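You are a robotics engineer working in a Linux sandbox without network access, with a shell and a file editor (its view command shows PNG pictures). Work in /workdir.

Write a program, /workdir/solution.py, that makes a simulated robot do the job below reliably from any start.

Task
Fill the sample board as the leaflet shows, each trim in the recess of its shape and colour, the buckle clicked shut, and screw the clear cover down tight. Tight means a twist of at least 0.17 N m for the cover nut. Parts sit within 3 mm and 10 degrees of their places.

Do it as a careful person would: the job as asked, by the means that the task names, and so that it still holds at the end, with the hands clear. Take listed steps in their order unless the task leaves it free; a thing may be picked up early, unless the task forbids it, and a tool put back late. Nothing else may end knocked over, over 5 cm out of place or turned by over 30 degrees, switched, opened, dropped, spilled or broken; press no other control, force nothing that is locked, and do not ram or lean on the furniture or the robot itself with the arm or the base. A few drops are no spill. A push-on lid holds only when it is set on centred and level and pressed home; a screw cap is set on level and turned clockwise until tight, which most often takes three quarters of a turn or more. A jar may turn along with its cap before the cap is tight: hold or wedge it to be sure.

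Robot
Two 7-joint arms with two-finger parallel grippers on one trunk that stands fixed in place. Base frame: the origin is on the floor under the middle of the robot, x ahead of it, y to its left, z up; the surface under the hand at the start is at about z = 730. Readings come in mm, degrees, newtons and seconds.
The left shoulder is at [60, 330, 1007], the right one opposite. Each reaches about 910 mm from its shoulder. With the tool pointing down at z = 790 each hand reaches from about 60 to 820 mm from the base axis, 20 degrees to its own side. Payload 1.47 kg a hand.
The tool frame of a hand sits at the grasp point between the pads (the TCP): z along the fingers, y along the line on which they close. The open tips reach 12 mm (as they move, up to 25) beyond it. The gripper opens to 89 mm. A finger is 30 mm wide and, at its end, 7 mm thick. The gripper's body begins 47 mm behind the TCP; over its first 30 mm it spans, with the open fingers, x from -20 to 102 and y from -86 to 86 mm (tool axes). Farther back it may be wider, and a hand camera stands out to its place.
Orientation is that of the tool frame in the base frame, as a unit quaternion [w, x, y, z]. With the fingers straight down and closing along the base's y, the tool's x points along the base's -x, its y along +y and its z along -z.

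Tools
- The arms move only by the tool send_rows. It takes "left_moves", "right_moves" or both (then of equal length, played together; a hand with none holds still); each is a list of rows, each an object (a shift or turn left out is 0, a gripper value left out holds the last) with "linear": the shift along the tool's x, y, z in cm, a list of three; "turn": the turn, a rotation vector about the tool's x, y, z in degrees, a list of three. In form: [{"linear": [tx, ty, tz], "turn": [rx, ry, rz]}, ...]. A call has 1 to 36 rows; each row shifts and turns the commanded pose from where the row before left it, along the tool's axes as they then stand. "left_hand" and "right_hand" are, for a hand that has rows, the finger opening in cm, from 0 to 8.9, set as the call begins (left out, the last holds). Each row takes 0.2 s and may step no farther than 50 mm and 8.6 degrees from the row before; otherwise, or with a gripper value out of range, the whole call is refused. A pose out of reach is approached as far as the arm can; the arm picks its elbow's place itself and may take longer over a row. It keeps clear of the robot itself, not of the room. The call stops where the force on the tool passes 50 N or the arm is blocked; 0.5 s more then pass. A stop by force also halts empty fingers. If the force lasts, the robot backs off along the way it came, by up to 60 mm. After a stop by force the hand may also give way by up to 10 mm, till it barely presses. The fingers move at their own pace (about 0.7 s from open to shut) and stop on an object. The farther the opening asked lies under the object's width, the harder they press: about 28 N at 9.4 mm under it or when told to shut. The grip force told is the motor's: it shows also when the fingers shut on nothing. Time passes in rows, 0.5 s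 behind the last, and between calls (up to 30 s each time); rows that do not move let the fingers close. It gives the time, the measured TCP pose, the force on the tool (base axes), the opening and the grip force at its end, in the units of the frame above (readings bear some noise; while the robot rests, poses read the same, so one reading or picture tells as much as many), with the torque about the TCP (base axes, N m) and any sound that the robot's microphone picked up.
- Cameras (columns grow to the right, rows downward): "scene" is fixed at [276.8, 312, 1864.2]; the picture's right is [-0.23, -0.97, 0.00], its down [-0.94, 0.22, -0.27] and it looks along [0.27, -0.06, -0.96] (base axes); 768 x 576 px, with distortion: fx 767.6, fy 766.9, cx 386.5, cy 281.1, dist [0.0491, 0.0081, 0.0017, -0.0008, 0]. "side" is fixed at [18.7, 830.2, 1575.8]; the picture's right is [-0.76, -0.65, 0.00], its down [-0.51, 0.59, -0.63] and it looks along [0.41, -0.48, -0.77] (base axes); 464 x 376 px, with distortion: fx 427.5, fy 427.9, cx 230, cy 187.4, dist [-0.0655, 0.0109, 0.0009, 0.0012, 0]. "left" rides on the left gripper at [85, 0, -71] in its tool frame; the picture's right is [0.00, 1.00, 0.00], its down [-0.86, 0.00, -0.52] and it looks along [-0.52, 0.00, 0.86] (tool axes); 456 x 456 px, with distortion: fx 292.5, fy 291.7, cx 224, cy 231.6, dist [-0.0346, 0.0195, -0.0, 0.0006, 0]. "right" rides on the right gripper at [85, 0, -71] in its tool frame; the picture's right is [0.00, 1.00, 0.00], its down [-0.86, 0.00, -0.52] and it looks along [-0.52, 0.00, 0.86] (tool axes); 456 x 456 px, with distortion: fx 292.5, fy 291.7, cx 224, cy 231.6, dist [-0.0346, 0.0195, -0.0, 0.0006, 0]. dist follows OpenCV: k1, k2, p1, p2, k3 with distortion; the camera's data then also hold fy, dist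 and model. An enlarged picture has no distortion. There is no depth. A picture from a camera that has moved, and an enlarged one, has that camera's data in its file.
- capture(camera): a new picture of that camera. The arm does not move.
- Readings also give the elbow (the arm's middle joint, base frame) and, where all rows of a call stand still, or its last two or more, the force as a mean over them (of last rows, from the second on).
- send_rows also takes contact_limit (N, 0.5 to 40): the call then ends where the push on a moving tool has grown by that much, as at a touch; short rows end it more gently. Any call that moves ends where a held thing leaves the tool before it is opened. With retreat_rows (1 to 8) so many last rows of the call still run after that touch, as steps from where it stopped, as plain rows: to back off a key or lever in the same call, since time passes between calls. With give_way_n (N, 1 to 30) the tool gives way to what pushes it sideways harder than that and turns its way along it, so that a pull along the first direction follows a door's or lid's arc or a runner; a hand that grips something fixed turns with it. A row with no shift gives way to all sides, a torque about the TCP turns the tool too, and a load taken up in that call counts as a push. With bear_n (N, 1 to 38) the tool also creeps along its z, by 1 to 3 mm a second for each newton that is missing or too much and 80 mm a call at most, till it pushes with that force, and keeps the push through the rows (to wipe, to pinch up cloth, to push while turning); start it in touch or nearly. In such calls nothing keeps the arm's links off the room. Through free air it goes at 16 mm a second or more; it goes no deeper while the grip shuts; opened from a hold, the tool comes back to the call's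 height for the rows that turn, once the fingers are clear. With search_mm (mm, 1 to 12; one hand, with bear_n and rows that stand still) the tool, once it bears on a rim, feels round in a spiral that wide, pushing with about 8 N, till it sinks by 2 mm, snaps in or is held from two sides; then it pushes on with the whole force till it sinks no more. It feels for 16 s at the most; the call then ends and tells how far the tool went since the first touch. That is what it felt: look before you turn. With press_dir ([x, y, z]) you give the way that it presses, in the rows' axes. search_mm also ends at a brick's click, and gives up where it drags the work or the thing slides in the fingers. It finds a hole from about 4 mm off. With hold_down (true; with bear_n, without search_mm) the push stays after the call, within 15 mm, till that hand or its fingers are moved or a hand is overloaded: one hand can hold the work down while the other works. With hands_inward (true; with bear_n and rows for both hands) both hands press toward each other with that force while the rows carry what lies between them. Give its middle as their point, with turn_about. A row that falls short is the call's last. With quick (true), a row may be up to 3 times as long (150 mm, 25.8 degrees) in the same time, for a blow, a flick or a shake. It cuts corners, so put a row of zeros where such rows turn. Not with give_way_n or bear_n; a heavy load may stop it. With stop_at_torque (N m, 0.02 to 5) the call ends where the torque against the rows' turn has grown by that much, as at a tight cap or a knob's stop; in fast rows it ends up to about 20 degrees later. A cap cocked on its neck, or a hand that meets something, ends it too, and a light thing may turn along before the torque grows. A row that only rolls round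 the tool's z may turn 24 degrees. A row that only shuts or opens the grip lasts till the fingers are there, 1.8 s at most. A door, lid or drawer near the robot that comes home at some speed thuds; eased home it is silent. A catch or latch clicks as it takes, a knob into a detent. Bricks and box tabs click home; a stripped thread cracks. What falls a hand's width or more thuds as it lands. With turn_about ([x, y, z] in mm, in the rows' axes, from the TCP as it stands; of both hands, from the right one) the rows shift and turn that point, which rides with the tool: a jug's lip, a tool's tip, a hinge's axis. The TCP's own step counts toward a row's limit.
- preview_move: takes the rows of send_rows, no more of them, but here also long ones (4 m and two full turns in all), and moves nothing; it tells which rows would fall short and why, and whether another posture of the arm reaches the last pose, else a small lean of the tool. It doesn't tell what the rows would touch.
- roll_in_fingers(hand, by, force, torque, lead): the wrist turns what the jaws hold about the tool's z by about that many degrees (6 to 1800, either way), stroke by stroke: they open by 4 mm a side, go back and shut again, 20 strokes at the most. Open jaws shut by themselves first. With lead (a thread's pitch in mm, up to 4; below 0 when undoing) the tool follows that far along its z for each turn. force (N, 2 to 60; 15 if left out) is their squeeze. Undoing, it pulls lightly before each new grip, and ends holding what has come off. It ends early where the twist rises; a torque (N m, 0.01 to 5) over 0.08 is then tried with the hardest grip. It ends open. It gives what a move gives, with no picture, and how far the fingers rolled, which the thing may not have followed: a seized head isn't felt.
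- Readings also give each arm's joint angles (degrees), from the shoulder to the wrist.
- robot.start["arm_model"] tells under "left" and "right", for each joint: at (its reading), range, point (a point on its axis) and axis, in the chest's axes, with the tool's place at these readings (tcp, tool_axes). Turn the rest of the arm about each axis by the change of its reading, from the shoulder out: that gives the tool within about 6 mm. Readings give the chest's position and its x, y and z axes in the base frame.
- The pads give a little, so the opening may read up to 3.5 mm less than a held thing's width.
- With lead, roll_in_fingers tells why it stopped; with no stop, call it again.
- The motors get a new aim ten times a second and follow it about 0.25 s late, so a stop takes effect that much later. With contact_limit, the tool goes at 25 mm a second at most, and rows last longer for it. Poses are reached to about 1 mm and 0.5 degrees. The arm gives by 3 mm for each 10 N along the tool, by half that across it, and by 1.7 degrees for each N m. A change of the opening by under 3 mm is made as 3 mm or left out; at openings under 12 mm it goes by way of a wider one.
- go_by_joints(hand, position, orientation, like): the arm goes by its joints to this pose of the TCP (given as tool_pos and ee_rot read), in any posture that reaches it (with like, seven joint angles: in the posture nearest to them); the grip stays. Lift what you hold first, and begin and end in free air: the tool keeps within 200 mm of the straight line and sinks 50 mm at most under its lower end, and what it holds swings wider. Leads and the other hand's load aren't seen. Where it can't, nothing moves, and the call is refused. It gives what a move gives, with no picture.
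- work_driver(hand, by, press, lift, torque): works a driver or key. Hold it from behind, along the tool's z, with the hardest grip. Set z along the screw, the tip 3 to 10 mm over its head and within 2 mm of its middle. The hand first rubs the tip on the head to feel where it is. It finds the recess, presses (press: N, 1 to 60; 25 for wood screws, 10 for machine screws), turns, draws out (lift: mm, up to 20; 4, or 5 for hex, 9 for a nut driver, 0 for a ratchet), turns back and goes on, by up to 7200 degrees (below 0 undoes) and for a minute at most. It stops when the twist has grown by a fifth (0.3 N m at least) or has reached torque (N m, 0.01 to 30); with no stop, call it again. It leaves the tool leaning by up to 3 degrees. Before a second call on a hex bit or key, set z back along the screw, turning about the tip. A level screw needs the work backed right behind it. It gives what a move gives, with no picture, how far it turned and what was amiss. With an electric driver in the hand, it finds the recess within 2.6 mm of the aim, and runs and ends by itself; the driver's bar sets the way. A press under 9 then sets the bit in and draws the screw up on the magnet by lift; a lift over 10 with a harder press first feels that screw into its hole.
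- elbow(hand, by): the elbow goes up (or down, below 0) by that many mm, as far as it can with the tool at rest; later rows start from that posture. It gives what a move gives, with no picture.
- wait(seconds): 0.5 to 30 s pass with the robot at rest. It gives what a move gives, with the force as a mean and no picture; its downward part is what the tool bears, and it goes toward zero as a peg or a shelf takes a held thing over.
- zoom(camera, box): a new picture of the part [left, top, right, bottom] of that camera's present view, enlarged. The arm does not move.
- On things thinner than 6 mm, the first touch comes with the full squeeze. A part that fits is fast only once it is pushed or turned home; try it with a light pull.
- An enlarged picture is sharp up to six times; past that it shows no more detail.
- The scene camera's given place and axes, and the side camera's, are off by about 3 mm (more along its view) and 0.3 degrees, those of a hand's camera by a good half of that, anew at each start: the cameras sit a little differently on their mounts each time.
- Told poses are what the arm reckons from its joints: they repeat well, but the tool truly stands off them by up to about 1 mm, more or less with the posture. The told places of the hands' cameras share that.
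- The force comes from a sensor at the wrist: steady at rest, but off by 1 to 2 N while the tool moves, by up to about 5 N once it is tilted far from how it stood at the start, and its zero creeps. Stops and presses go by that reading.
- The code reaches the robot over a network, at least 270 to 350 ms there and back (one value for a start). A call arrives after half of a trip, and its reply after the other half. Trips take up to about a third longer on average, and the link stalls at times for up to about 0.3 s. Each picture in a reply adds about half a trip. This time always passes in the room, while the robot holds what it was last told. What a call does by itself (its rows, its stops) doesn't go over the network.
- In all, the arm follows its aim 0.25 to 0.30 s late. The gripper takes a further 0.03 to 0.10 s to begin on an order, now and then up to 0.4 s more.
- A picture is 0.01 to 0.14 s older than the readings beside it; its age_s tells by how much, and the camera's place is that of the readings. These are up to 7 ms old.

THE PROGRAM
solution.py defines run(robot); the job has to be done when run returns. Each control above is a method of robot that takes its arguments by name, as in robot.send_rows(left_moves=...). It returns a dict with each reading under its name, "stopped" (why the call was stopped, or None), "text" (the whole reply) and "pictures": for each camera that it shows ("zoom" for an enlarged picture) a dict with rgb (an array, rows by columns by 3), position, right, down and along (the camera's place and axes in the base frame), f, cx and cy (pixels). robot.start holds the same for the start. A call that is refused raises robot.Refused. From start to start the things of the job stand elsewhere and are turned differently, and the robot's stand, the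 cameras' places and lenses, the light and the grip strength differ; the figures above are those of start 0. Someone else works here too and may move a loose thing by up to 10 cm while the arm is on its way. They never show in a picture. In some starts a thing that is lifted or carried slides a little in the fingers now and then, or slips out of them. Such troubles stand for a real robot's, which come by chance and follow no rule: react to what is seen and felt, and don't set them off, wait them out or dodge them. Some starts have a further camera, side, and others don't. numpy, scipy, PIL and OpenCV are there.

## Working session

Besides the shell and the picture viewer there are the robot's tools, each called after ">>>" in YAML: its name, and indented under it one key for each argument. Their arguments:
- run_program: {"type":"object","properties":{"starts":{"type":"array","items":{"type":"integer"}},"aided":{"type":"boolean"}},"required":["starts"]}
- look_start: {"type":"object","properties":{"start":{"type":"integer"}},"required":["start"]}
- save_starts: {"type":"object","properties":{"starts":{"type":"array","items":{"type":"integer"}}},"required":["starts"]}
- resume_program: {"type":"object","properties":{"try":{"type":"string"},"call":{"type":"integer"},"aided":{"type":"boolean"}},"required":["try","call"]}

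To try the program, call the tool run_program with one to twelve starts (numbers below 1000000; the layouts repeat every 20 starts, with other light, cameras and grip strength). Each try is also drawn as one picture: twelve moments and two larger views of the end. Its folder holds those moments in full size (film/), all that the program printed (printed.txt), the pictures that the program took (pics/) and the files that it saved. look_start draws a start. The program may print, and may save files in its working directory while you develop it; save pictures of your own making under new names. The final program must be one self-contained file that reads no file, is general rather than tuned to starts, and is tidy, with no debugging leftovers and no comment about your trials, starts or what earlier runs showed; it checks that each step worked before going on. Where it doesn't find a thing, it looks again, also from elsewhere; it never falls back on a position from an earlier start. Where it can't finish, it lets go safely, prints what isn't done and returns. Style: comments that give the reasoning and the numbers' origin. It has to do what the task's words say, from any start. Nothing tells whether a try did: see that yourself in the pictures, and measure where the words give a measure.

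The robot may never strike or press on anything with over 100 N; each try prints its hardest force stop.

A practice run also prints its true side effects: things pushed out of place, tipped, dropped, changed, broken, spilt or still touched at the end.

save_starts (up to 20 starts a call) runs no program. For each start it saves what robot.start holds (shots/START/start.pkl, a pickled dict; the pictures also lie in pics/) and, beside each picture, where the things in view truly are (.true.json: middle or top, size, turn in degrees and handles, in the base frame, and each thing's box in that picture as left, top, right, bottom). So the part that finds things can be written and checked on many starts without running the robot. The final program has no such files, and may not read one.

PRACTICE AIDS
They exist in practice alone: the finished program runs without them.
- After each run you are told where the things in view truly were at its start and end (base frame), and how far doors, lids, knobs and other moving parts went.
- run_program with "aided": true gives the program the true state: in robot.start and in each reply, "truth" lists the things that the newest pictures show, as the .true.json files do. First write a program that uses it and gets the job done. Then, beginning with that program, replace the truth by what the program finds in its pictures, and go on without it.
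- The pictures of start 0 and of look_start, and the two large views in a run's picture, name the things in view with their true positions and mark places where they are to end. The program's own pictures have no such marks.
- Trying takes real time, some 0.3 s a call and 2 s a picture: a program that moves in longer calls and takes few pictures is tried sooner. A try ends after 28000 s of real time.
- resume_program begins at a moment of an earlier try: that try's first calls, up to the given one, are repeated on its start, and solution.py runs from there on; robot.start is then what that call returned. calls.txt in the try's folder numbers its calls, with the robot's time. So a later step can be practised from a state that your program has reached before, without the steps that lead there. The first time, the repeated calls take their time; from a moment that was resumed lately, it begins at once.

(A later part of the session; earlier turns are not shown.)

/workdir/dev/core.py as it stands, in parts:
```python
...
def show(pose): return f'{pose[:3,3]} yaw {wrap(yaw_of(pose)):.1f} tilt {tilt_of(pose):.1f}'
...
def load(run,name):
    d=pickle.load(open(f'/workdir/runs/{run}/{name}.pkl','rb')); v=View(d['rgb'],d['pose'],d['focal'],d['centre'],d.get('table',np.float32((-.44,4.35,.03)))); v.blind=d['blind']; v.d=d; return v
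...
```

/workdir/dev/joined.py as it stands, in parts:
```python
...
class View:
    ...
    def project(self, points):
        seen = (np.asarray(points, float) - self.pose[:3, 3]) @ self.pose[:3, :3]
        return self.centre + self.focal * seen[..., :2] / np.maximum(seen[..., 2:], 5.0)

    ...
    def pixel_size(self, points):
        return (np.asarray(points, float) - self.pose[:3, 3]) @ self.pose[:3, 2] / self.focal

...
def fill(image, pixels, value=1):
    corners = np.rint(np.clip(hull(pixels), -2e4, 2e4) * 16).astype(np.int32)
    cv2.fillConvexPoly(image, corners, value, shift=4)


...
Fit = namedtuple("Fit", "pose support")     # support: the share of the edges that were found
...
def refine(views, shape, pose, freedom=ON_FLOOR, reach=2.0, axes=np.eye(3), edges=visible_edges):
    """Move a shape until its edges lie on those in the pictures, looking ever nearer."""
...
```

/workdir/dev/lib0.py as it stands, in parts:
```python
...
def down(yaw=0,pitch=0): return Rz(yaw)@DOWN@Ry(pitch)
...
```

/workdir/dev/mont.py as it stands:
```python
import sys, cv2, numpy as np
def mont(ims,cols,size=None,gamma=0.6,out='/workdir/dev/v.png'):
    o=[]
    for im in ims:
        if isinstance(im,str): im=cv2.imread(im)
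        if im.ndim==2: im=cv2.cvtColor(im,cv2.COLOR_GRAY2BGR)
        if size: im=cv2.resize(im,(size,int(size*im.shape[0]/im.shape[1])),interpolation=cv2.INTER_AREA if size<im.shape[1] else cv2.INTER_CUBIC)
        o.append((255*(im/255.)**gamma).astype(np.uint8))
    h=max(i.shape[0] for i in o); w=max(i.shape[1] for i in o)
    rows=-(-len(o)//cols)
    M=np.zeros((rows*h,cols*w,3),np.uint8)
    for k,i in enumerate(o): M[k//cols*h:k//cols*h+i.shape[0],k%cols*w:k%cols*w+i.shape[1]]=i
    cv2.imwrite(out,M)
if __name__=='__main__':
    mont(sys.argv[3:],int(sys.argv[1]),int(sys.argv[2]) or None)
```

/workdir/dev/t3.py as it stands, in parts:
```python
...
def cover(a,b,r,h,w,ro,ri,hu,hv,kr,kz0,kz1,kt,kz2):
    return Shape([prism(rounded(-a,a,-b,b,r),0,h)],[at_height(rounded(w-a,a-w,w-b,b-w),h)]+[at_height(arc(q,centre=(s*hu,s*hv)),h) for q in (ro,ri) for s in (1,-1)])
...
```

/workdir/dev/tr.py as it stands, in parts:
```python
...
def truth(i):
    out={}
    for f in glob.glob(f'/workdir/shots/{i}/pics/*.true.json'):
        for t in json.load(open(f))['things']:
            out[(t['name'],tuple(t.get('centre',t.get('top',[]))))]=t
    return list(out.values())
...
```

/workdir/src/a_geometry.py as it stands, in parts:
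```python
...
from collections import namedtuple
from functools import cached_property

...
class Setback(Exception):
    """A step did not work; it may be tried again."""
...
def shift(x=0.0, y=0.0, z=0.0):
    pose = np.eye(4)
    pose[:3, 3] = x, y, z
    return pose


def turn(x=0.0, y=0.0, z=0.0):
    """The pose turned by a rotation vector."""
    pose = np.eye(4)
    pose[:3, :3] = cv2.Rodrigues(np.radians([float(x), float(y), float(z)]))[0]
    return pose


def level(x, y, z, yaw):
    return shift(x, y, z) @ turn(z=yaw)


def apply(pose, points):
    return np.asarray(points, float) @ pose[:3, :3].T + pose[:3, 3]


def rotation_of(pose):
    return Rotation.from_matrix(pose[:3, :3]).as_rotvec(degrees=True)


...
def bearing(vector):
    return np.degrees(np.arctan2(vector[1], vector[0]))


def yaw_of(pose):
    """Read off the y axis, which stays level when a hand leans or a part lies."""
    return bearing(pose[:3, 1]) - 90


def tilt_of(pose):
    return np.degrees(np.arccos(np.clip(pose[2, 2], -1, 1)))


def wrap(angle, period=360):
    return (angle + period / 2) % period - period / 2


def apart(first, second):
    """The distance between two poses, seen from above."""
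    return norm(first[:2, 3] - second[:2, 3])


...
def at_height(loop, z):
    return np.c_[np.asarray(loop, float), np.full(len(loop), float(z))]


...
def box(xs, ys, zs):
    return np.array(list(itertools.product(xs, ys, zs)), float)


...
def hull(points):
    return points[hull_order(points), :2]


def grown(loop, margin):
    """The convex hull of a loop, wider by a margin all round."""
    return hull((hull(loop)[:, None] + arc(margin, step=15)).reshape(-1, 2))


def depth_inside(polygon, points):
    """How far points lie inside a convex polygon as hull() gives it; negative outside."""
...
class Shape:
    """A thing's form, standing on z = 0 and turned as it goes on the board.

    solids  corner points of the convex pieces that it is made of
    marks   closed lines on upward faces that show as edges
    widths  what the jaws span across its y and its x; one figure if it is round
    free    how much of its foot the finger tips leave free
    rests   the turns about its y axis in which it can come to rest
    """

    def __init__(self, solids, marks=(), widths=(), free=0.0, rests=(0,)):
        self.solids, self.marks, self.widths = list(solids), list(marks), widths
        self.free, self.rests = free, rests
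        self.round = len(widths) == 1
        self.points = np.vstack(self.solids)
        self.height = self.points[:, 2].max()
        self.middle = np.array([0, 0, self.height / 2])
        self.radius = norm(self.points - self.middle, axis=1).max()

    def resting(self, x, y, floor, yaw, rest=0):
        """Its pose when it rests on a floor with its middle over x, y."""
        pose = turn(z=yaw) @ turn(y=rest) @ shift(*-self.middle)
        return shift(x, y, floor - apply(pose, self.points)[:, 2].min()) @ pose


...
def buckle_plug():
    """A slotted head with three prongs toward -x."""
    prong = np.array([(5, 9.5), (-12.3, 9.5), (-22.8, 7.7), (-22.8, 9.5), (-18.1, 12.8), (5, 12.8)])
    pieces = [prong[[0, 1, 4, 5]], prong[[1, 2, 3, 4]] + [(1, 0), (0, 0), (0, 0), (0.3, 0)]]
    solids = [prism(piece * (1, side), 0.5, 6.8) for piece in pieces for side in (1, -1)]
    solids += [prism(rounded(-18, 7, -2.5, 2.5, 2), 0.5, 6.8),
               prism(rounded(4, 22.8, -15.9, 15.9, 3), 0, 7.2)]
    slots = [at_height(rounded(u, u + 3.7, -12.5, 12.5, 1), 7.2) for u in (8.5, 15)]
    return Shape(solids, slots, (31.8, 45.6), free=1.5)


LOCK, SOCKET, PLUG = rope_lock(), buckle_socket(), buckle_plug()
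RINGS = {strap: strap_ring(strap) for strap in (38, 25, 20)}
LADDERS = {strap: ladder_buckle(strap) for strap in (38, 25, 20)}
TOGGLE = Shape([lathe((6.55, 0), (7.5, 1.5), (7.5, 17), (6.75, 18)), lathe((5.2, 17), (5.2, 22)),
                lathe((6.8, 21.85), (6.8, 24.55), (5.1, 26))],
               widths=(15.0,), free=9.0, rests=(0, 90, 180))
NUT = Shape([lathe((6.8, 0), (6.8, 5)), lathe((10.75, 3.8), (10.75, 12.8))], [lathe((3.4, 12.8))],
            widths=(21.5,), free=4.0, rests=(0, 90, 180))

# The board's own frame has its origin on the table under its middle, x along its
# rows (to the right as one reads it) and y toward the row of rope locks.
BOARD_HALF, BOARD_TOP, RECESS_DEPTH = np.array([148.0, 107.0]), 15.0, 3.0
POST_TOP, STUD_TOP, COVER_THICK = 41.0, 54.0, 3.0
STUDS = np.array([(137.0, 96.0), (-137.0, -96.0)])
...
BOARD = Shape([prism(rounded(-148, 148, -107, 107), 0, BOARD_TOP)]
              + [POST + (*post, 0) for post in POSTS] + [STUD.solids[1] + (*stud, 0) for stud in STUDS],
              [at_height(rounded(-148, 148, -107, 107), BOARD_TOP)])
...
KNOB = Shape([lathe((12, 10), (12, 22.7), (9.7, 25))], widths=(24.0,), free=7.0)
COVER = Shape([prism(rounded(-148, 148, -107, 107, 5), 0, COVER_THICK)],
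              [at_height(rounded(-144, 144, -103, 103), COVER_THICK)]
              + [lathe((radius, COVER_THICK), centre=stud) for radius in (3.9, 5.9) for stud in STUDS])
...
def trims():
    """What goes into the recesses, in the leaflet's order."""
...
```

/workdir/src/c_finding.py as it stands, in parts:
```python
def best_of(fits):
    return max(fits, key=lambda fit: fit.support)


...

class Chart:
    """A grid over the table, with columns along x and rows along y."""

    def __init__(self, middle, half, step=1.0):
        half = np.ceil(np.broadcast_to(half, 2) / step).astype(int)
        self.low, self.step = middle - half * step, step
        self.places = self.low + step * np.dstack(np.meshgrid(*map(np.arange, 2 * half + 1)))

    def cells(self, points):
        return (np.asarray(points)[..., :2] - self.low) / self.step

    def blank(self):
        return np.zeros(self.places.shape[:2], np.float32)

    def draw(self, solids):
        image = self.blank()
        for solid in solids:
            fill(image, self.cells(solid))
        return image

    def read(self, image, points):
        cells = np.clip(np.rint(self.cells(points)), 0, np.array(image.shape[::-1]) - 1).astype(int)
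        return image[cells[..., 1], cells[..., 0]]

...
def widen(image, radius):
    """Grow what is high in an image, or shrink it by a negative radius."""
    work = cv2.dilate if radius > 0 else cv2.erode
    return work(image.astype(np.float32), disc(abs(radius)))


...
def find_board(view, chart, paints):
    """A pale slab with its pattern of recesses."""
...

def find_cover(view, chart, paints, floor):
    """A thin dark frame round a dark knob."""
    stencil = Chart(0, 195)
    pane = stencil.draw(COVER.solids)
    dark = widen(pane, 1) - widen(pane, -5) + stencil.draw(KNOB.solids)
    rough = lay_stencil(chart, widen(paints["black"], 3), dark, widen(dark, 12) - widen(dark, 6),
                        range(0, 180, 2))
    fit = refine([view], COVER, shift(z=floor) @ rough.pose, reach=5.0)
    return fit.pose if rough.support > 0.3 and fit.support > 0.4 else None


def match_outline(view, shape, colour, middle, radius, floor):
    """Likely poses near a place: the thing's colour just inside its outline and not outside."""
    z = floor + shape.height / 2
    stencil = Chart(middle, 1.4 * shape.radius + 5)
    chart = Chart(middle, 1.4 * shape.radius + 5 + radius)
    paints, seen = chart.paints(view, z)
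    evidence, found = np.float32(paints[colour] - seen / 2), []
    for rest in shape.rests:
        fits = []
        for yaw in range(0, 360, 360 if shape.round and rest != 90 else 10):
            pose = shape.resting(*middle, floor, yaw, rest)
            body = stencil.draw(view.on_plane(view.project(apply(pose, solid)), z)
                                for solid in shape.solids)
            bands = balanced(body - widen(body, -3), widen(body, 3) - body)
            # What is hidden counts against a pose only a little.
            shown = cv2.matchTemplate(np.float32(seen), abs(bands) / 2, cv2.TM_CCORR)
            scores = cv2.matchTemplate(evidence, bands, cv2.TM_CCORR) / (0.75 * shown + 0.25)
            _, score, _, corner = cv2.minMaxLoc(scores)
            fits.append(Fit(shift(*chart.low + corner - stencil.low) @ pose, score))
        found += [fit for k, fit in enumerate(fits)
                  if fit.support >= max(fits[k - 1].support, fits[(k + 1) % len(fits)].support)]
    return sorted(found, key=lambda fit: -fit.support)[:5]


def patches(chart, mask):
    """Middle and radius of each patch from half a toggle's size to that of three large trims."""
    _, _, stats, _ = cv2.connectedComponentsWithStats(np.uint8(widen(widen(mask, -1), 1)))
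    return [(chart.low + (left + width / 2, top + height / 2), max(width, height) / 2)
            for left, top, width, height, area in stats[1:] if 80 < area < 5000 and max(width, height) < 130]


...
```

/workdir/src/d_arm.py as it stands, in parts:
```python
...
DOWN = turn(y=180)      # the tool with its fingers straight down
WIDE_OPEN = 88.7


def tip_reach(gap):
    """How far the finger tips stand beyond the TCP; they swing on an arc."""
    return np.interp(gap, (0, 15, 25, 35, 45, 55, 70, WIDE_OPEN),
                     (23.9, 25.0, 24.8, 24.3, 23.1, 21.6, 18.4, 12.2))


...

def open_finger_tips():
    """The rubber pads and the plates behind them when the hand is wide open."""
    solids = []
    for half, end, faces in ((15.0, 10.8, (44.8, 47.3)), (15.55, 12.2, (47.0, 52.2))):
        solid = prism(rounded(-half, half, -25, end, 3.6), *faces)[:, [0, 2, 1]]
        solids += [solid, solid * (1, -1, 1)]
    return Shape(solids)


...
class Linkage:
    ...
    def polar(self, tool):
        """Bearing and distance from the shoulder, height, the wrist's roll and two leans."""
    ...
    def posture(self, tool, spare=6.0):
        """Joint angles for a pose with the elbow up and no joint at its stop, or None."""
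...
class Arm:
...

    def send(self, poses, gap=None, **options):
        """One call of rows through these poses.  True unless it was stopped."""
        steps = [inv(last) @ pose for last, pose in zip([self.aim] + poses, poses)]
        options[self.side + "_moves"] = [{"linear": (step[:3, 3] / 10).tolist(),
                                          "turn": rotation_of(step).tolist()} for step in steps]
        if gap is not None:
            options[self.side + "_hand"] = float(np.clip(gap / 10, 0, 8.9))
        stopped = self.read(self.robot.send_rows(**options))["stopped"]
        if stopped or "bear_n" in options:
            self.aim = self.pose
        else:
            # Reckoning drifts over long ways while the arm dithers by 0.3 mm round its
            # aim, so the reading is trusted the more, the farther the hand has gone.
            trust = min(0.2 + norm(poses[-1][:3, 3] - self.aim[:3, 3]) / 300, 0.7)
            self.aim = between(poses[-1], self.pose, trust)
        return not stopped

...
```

View /workdir/dev/v.png

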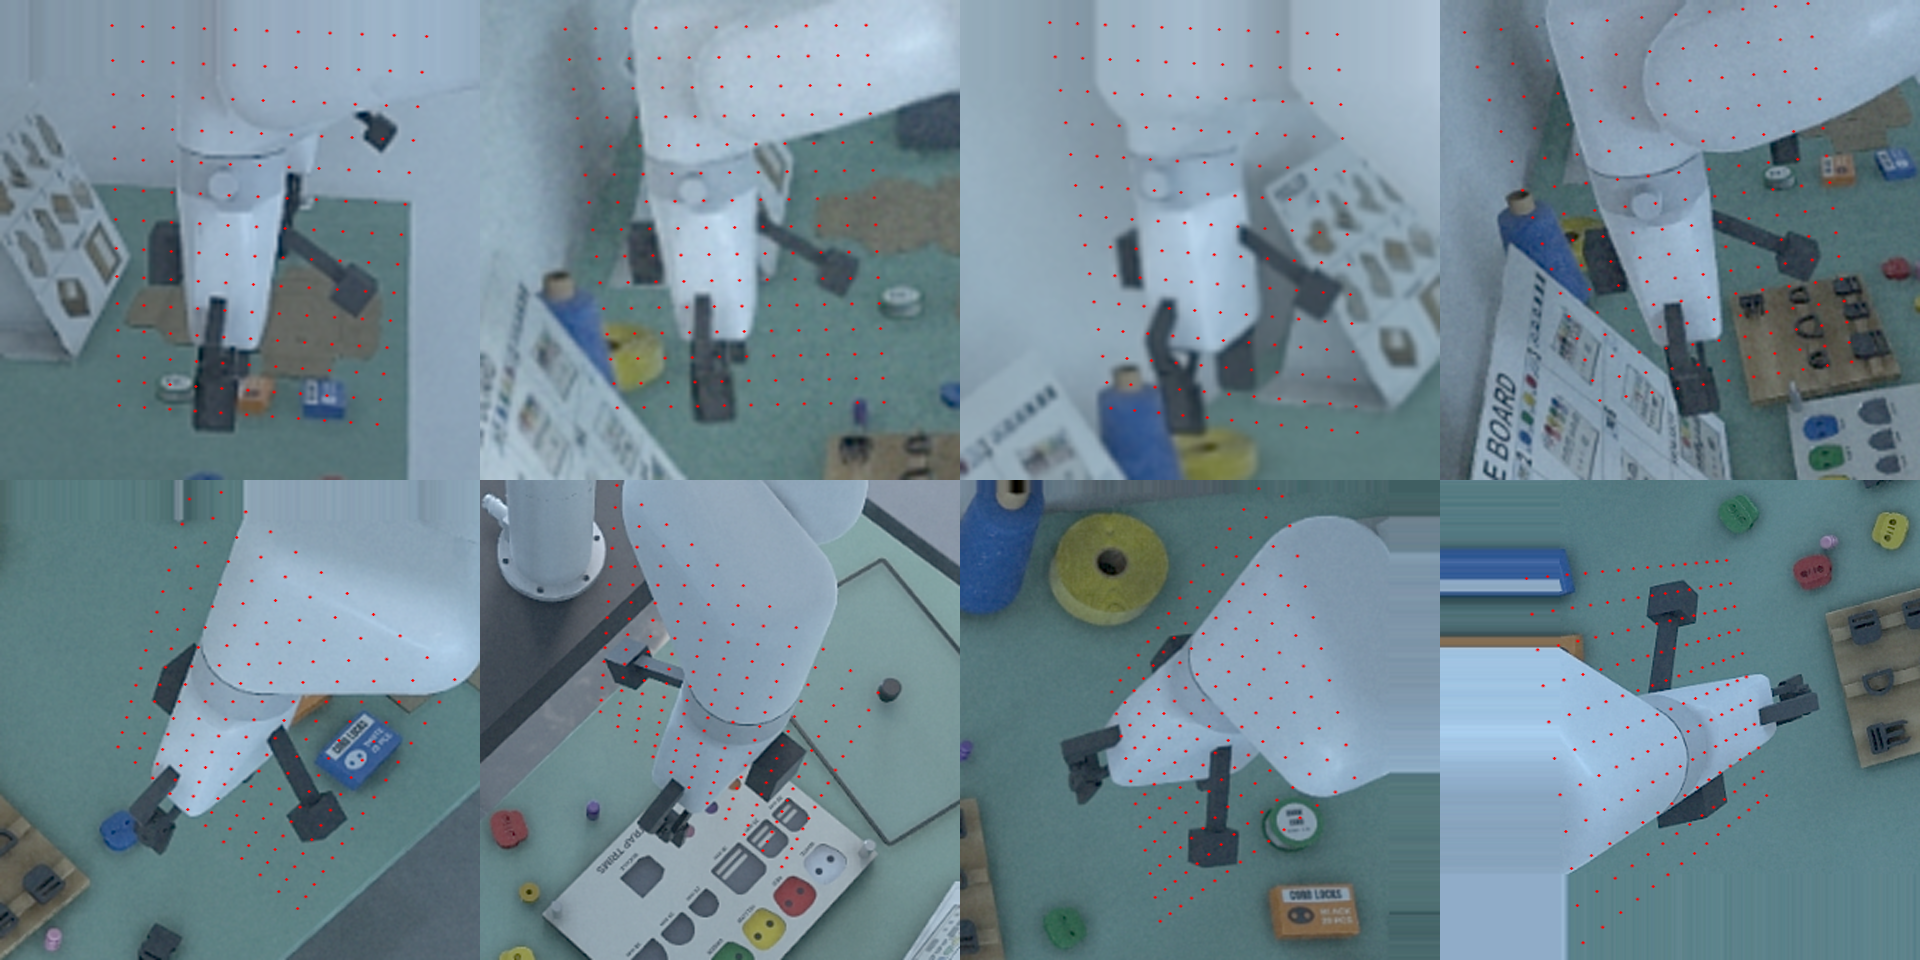

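```bash
cd /workdir && cat > src/e_bench.py <<'EOF'


# ---------------------------------------------------------------- the bench

class Thing:
    """A loose thing: what it looks like, where it lies and where on the board it belongs."""

    def __init__(self, name, shape, colour, seat):
        self.name, self.shape, self.colour, self.seat = name, shape, colour, seat
        self.pose, self.done = None, False

    @property
    def middle(self):
        return apply(self.pose, self.shape.middle)

    @property
    def solids(self):
        return [apply(self.pose, solid) for solid in self.shape.solids]

    @property
    def points(self):
        return apply(self.pose, self.shape.points)

    @property
    def floor(self):
        return self.points[:, 2].min()

    @property
    def top(self):
        return self.points[:, 2].max()

    def overlaps(self, other):
        return depth_inside(hull(other.points), self.points).max() > 0


def hide(view, solids, margin=1.5):
    """Rule out what is already explained in a picture."""
    for solid in solids:
        pixels = grown(view.project(solid), margin / max(view.pixel_size(solid[0]), 0.02))
        fill(view.blind.view(np.uint8), pixels)


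def along_sight(view, pose, point, rise):
    """A pose moved toward the camera until a point of it lies so much higher."""
    sight = view.pose[:3, 3] - point
    return shift(*sight * rise / sight[2]) @ pose


class Bench:
    """What lies where on the table."""

    def __init__(self):
        self.chart = Chart(np.array([550, 100]), (430, 830))    # all that the arms can reach
        self.trims = [Thing(*trim) for trim in trims()]
        self.socket = next(trim for trim in self.trims if trim.shape is SOCKET)
        self.plug = Thing("buckle plug", PLUG, "black", self.socket.seat @ PLUG_HOME)
        self.cover = Thing("cover", COVER, "black", shift(z=POST_TOP))
        self.nuts = [Thing(f"{which} cover nut", NUT, "yellow", shift(*stud, POST_TOP + COVER_THICK))
                     for which, stud in zip(("far", "near"), STUDS)]
        self.parts = self.trims + [self.plug] + self.nuts
        self.forget()

    def forget(self):
        self.board, self.racks = None, []
        self.bare, self.clutter = self.chart.blank() > 0, self.chart.blank()
        for thing in self.parts + [self.cover]:
            thing.pose = None

    def known(self, without=None):
        return [thing for thing in self.parts + [self.cover]
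                if thing.pose is not None and thing is not without]

    def move_board(self, pose):
        self.board = pose
        for thing in self.parts + [self.cover]:
            if thing.done:
                thing.pose = pose @ thing.seat

    def over_board(self, point):
        return (abs(apply(inv(self.board), point)[:2]) < BOARD_HALF).all()

    def floor_at(self, point):
        if self.over_board(point):
            return POST_TOP + COVER_THICK if self.cover.done else BOARD_TOP
        return RAIL_TOP if any(depth_inside(rack, point) > 0 for rack in self.racks) else 0.0

    def survey(self, view):
        """Look in a picture for all that has no place yet."""
        chart = self.chart
        paints, seen = chart.paints(view, 10)
        if self.board is None:
            board = find_board(view, chart, paints)
            if board is None:
                return
            self.move_board(board)
        if self.cover.pose is None:
            self.cover.pose = find_cover(view, chart, paints, self.over_board)
        wood = np.uint8(widen(widen(paints["wood"], -3), 3))
        self.racks += [grown(chart.low + outline[:, 0], 2) for outline in
                       cv2.findContours(wood, cv2.RETR_EXTERNAL, cv2.CHAIN_APPROX_SIMPLE)[0]
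                       if cv2.contourArea(outline) > 5000]
        flats = self.racks + [apply(self.board, BOARD.points)]
        if self.cover.pose is not None:
            flats.append(self.cover.points)
        self.bare |= (widen(widen(paints["table"], -4), 4) + widen(chart.draw(flats), 12)) > 0
        self.find_parts(view, paints)
        self.bare |= widen(seen & ~chart.paints(view, 10)[1], 4) > 0
        self.guess_clutter()

    def find_parts(self, view, paints):
        """Toggles first, as they may stand on the others, then from large to small."""
        hide(view, [solid for part in self.known(self.cover) for solid in part.solids])
        # The recesses and the leaflet bear pictures of the trims.  The first are known
        # by their places; the others lie more than 30 mm from any bare table.
        recesses = apply(self.board, [trim.seat[:3, 3] for trim in self.trims])[:, :2]
        astray = cv2.distanceTransform(np.uint8(~self.bare), cv2.DIST_L2, 3) > 30
        missing = [part for part in self.parts if part.pose is None]
        for part in sorted(missing, key=lambda part: (part.shape is not TOGGLE, -part.shape.radius)):
            found = [Fit(None, 1.0)]    # outline and edges must score this much together
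            for middle, radius in patches(self.chart, paints[part.colour]):
                if self.chart.read(astray, middle) or norm(recesses - middle, axis=1).min() < 4:
                    continue
                floor = self.floor_at(np.append(middle, 0))
                for rough in match_outline(view, part.shape, part.colour, middle, radius, floor):
                    if rough.support > 0.35:
                        fit = refine([view], part.shape, rough.pose, (5, 5, 0, 0, 0, 10))
                        found.append(Fit(fit.pose, fit.support + rough.support))
            part.pose = best_of(found).pose
            if part.pose is not None:
                hide(view, part.solids)
        for part, under in itertools.product(missing, self.known(self.cover)):
            if (part.shape is TOGGLE and part.pose is not None and under.shape is not TOGGLE
                    and part.overlaps(under)):
                part.pose = along_sight(view, part.pose, part.middle, under.top - part.floor)

    def guess_clutter(self):
        """Take whatever else hides the table for a thing that is the taller the wider it is.

        The leaflet rises by less than 2.5 mm for each mm behind its foot, to under 290 mm.
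        """
        behind_the_edge = np.cumsum(widen(self.bare, -10), axis=1) > 0
        other = widen(widen(~self.bare & behind_the_edge, -4), 4)
        inward = cv2.distanceTransform(np.uint8(other), cv2.DIST_L2, 3)
        self.clutter = other * np.minimum(30 + 2.5 * inward, 290)

    def heights(self, without=None):
        """How high things stand over each cell of the chart."""
        solids = [solid for thing in self.known(without) for solid in thing.solids]
        if self.cover in self.known(without):
            solids.append(apply(self.cover.pose, KNOB.points))
        if self.board is not None:
            solids += [apply(self.board, solid) for solid in BOARD.solids]
        for rack in self.racks:
            # Round a thing that lies between the rails, the rack is only as high as its floor.
            on_it = without in self.known() and depth_inside(rack, without.middle) > 0
            solids.append(at_height(rack, min(without.floor, RAIL_TOP) if on_it else RAIL_TOP))
        image = self.chart.blank()
        for solid in sorted(solids, key=lambda solid: solid[:, 2].max()):
            fill(image, self.chart.cells(solid), solid[:, 2].max())
        return np.maximum(image, self.clutter)

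    def headroom(self, heights, points):
        return (points[:, 2] - self.chart.read(heights, points)).min()

    def free_spots(self, thing):
        """Places on the bare table with room for the open fingers, near and roomy ones first."""
        free = np.uint8(self.bare & (self.heights(thing) <= 0))
        room = cv2.distanceTransform(free, cv2.DIST_L2, 3)[::25, ::25].ravel()
        spots = self.chart.places[::25, ::25].reshape(-1, 2)
        cost = norm(spots - thing.middle[:2], axis=1) - 10 * np.minimum(room, 60)
        return [spots[k] for k in np.argsort(cost) if room[k] > 35]


# ---------------------------------------------------------------- planning

# One carry: the tool's pose at the grasp, what the jaws span, how wide they open for it
# and the pose in which the thing is put down.
Carry = namedtuple("Carry", "arm thing tool width gap goal")

SWING = 75      # near enough to a quarter turn for a toggle or nut to rock upright by itself


def overturned(thing):
    return thing.shape.round and tilt_of(thing.pose) > 45


def tool_over(thing, heading, width, free, lean=0.0, slide=0.0):
    """The tool astride a thing, with its lowest corner so far above the thing's floor."""
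    # A leaning pad holds by its lower corner, whose middle moves out by 0.38 mm a degree.
    tool = (level(*apply(thing.pose, thing.shape.handle)[:2], 0, heading) @ DOWN @ turn(y=-lean)
            @ shift(-0.38 * lean - slide, 0, -tip_reach(width)))
    corners = apply(tool, box((-14, 14), (0,), (tip_reach(width),)))
    return shift(z=thing.floor + free - corners[:, 2].min()) @ tool


def grasps(thing):
    """Ways to take a thing, as (cost, tool, width, whether the hand is upright)."""
    shape, yaw = thing.shape, yaw_of(thing.pose)
    if overturned(thing):
        # Its foot must stand 7 mm out beside the fingers, to touch down first after the swing.
        lying = tilt_of(thing.pose) < 135
        for heading in [bearing(-thing.pose[:3, 2])] if lying else range(0, 360, 15):
            tool = tool_over(thing, heading, shape.widths[0], 1.5, 5)
            slide = -22.5 - apply(inv(tool), thing.points)[:, 0].min()
            yield 0, tool_over(thing, heading, shape.widths[0], 1.5, 5, slide), shape.widths[0], False
        return
    for angle, lean, slide, higher in itertools.product(
            range(0, 360, 15 if shape.round else 90), (0, 15, -15, 30, -30), (0, 7, -7), (0, 1.5)):
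        across = 0 if shape.round else angle // 90 % 2
        free = higher + (max(shape.free - 4, 1.5) if lean else shape.free)
        tool = tool_over(thing, yaw + angle, shape.widths[across], free, lean, slide)
        yield abs(lean) / 5 + abs(slide) / 5 + higher + across, tool, shape.widths[across], not lean


def squared(shape, held):
    """A thing's pose in the tool's frame once the jaws have centred and aligned it."""
    if shape.round:
        axis = held[:3, 2]
        wanted = axis * (1, 0, 1)
    else:
        axis = held[:3, np.argmax(abs(held[1, :3]))]
        wanted = axis * (0, 1, 0)
    middle = apply(held, shape.handle)
    held = shift(*middle) @ turn(*np.degrees(np.cross(axis, wanted / norm(wanted)))) @ shift(*-middle) @ held
    sides = apply(held, shape.points)[:, 1]
    return shift(y=-(sides.min() + sides.max()) / 2) @ held


class Planner:
    """Chooses the next carry.  One arm, the fitter, works on the board; the other only fetches."""

    def __init__(self, bench, fitter, helper):
        self.bench, self.fitter, self.helper = bench, fitter, helper

    def next_carry(self, thing, goal):
        """The carry that takes a thing to its goal, or else one that prepares for it."""
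        bench = self.bench
        loose = sorted((other for other in bench.known(thing) if other in bench.parts and not other.done),
                       key=lambda other: norm(other.middle - thing.middle))
        in_the_way = [other for other in loose if bench.over_board(other.middle)
                      or (other.overlaps(thing) and other.top > thing.top)]
        neighbours = [other for other in loose if norm(other.middle - thing.middle) < 80]
        plans = itertools.chain(*map(self.aside, in_the_way), self.direct(thing, goal),
                                self.aside(thing), *map(self.aside, neighbours))
        for plan in plans:
            return plan
        raise Setback(f"no hand can get at the {thing.name}")

    def clear_grasps(self, thing):
        """The grasps for which there is room, the plainest first."""
        heights, found = self.bench.heights(thing), []
        for extra_cost, margin, opening in ((0, 7, 12), (1, 4, 10), (3, 2, 6)):
            widened = widen(heights, margin)
            for cost, tool, width, upright in grasps(thing):
                if self.bench.headroom(widened, apply(tool, hand_points(width + opening))) > 0.2:
                    found.append((cost + extra_cost, tool, width, width + opening, upright))
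        return [grasp[1:] for grasp in sorted(found, key=lambda grasp: grasp[0])]

    def direct(self, thing, goal):
        if tilt_of(thing.pose) > 12:
            return
        heights = widen(self.bench.heights(thing), 2)
        for tool, width, gap, upright in self.clear_grasps(thing):
            if upright and self.fitter.reaches(tool):
                held = squared(thing.shape, inv(tool) @ thing.pose)
                for end in [goal, goal @ turn(z=180)] if thing.shape.round else [goal]:
                    # Finger tips may come down on the board; the trim then falls the last bit.
                    hand = apply(end @ inv(held), hand_points(width + RELEASE))
                    if self.fitter.reaches(end @ inv(held)) and self.bench.headroom(heights, hand) > -3.5:
                        yield Carry(self.fitter, thing, tool, width, gap, end)

    def aside(self, thing):
        """Carries to a free spot from which the fitter can take the thing as it likes."""
        bench, shape = self.bench, thing.shape
        heights = widen(bench.heights(thing), 8)
        spots = [spot for spot in bench.free_spots(thing) if self.fitter.has_handy(spot)]
        for (tool, width, gap, _), arm in itertools.product(self.clear_grasps(thing),
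                                                            (self.fitter, self.helper)):
            if not arm.reaches(tool):
                continue
            held = squared(shape, inv(tool) @ thing.pose)
            if overturned(thing):
                stance = turn(z=-yaw_of(tool)) @ tool @ turn(y=SWING) @ held
            else:
                stance = turn(z=-yaw_of(inv(held)))
            stance = shift(*-apply(stance, shape.middle)[:2], -apply(stance, shape.points)[:, 2].min()) @ stance
            for spot, roll in itertools.product(list(filter(arm.has_handy, spots))[:40],
                                                (135, 225, 90, 270, 180)):
                end = level(*spot, 0, bearing(spot - arm.linkage.shoulder) + roll) @ stance
                hand = apply(end @ inv(held), hand_points(width + RELEASE))
                if bench.headroom(heights, hand) > -3.5 and arm.reaches(end @ inv(held)):
                    yield Carry(arm, thing, tool, width, gap, end)
EOF
python3 - <<'EOF'
p='src/a_geometry.py'; s=open(p).read()
s=s.replace('''    rests   the turns about its y axis in which it can come to rest
''','''    rests   the turns about its y axis in which it can come to rest
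    handle  how far from its middle, along x, the fingers take it
''').replace("free=0.0, rests=(0,)):","free=0.0, rests=(0,), handle=0.0):").replace('''        self.radius = norm(''','''        self.handle = self.middle + (handle, 0, 0)
        self.radius = norm(''').replace("(31.8, 45.6), free=1.5)","(31.8, 45.6), free=1.5, handle=20)")
s=s.replace('''RINGS = {''','''PLUG_HOME = shift(15.9, 0, 3.1)     # the plug in the socket's frame when the buckle is shut
RINGS = {''')
s=s.replace('''# The board's own frame''','''RAIL_TOP = 19.0     # the wooden rack's rails, on which the rings and ladder buckles wait

# The board's own frame''')
open(p,'w').write(s)
p='src/c_finding.py'; s=open(p).read()
s=s.replace('''        found += [fit for k, fit in enumerate(fits)
                  if fit.support >= max(fits[k - 1].support, fits[(k + 1) % len(fits)].support)]
    return sorted(found, key=lambda fit: -fit.support)[:5]''','''        peaks = [fit for k, fit in enumerate(fits)
                 if fit.support >= max(fits[k - 1].support, fits[(k + 1) % len(fits)].support)]
        found += sorted(peaks, key=lambda fit: -fit.support)[:4]
    return found''')
s=s.replace("def find_cover(view, chart, paints, floor):","def find_cover(view, chart, paints, over_board):")
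s=s.replace('''    fit = refine([view], COVER, shift(z=floor) @ rough.pose, reach=5.0)''','''    middle = apply(rough.pose, (0, 0, CHART_HEIGHT))
    top = COVER_THICK + (POST_TOP if over_board(middle) else 0)
    pose = along_sight(view, shift(z=CHART_HEIGHT - COVER_THICK) @ rough.pose, middle, top - CHART_HEIGHT)
    fit = refine([view], COVER, pose, reach=5.0)''')
s=s.replace('''class Chart:''','''CHART_HEIGHT = 10.0     # overviews are laid flat at the height of most things' tops


def along_sight(view, pose, point, rise):
    """A pose moved toward the camera until a point of it lies so much higher."""
    sight = view.pose[:3, 3] - point
    return shift(*sight * rise / sight[2]) @ pose


class Chart:''')
open(p,'w').write(s)
p='src/e_bench.py'; s=open(p).read()
s=s[:s.index('def along_sight')]+s[s.index('class Bench'):]
s=s.replace("paints(view, 10)","paints(view, CHART_HEIGHT)")
open(p,'w').write(s)
p='src/d_arm.py'; s=open(p).read()
s=s.replace("WIDE_OPEN = 88.7\n","WIDE_OPEN = 88.7\nRELEASE = 7.0           # the jaws let go by opening this much\n")
s=s.replace('''def open_finger_tips():''','''@cache
def hand_points(gap):
    """Points spread through the hand and wrist, in the tool's frame."""
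    tip, pad = tip_reach(gap), gap / 2
    blocks = [(3, (-15.5, 15.5), (pad, pad + 7.6), (tip - 9, tip)),             # finger tip
              (6, (-15.5, 15.5), (pad, pad + 13), (tip - 40, tip - 9)),         # finger
              (10, (-15, 15), (pad, max(pad + 25, 62)), (-47, tip - 40)),       # links
              (15, (-28, 28), (0, 55), (-82, -47)),                             # body
              (15, (70, 112), (0, 17), (-105, -62)),                            # camera
              (30, (-56, 70), (0, 55), (-330, -82))]                            # wrist
    points = np.vstack([box(*(np.linspace(low, high, int((high - low) / step) + 2) for low, high in spans))
                        for step, *spans in blocks])
    return np.vstack([points, points * (1, -1, 1)])


def open_finger_tips():''')
s=s.replace('''    def send(self, poses''','''    def reaches(self, tool):
        """Whether the hand gets to a pose, and 50 mm above it, with the wrist off its stop."""
        return (15 < self.linkage.polar(tool)[3] < 345
                and all(self.linkage.posture(shift(z=z) @ tool) is not None for z in (50, 0)))

    def has_handy(self, spot):
        return 280 < norm(spot - self.linkage.shoulder) < 660

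    def send(self, poses''')
open(p,'w').write(s)
p='src/a_geometry.py'; s=open(p).read()
s=s.replace("from functools import cached_property","from functools import cache, cached_property")
open(p,'w').write(s)
EOF
cd dev; cat > c6.py <<'EOF'
from core import *
import core
ims=[]; bo=core.best_of; LOGS=[]
def spy(f):
    f=list(f); b=bo(f)
    if f[0].pose is None:
        o=[k.support for k in f[1:] if b.pose is not None and apart(k.pose,b.pose)>15]; a=[k.support for k in f[1:] if b.pose is not None and apart(k.pose,b.pose)<=15 and norm(rotation_of(inv(k.pose)@b.pose))>20]
        LOGS.append(f'{b.support:.2f}/{max(a,default=0):.1f}/{max(o,default=0):.1f}')
    elif len(f)>80: LOGS.append(f'[{b.support:.2f}]')
    return b
core.best_of=spy
for i in sys.argv[1:]:
    r=f'018_start{i}'; v=load(r,'scene'); T=pickle.load(open(f'/workdir/runs/{r}/truth.pkl','rb')); b=Bench(); t=time.time(); LOGS.clear(); b.survey(v)
    print(i,round(time.time()-t,1),show(b.board),[p.name for p in b.parts+[b.cover] if p.pose is None],' '.join(LOGS))
    o=[]
    for t in T:
        c=np.array(t['centre'])-(0,0,730); p=min(b.known(),key=lambda p:norm((p.middle-c)*(1,1,.5))); e=p.middle-c
        o.append(f"{e[0]:.0f},{e[1]:.0f},{e[2]:.0f}"+(f"t{tilt_of(p.pose):.0f}" if p.shape.round else f"y{wrap(yaw_of(p.pose)-t['yaw']+(90 if p.shape is SOCKET else 0),180 if p.shape is COVER else 360):.0f}"))
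    print('   ',' '.join(o),[round(tilt_of(n.pose)) for n in b.nuts if n.pose is not None])
    pickle.dump({k:getattr(b,k) for k in ('board','racks','bare','clutter')}|{'poses':[p.pose for p in b.parts+[b.cover]]},open(f'/tmp/bench{i}.pkl','wb'))
    h=b.heights(); im=cv2.applyColorMap(np.uint8(np.sqrt(np.maximum(h,0)/290)*255),cv2.COLORMAP_TURBO); im[~b.bare&(h==0)]=90; ims.append(im.transpose(1,0,2)[::-1,::-1].copy())
mont(ims,3,640,1)
EOF
python3 c6.py 21 24 25 26 27 33 34 35 37 38
```

```text
Traceback (most recent call last):
  File "/workdir/dev/c6.py", line 14, in <module>
    print(i,round(time.time()-t,1),show(b.board),[p.name for p in b.parts+[b.cover] if p.pose is None],' '.join(LOGS))
                                   ~~~~^^^^^^^^^
  File "/workdir/dev/core.py", line 18, in show
    def show(pose): return f'{pose[:3,3]} yaw {wrap(yaw_of(pose)):.1f} tilt {tilt_of(pose):.1f}'
                              ~~~~^^^^^^
TypeError: 'NoneType' object is not subscriptable
```

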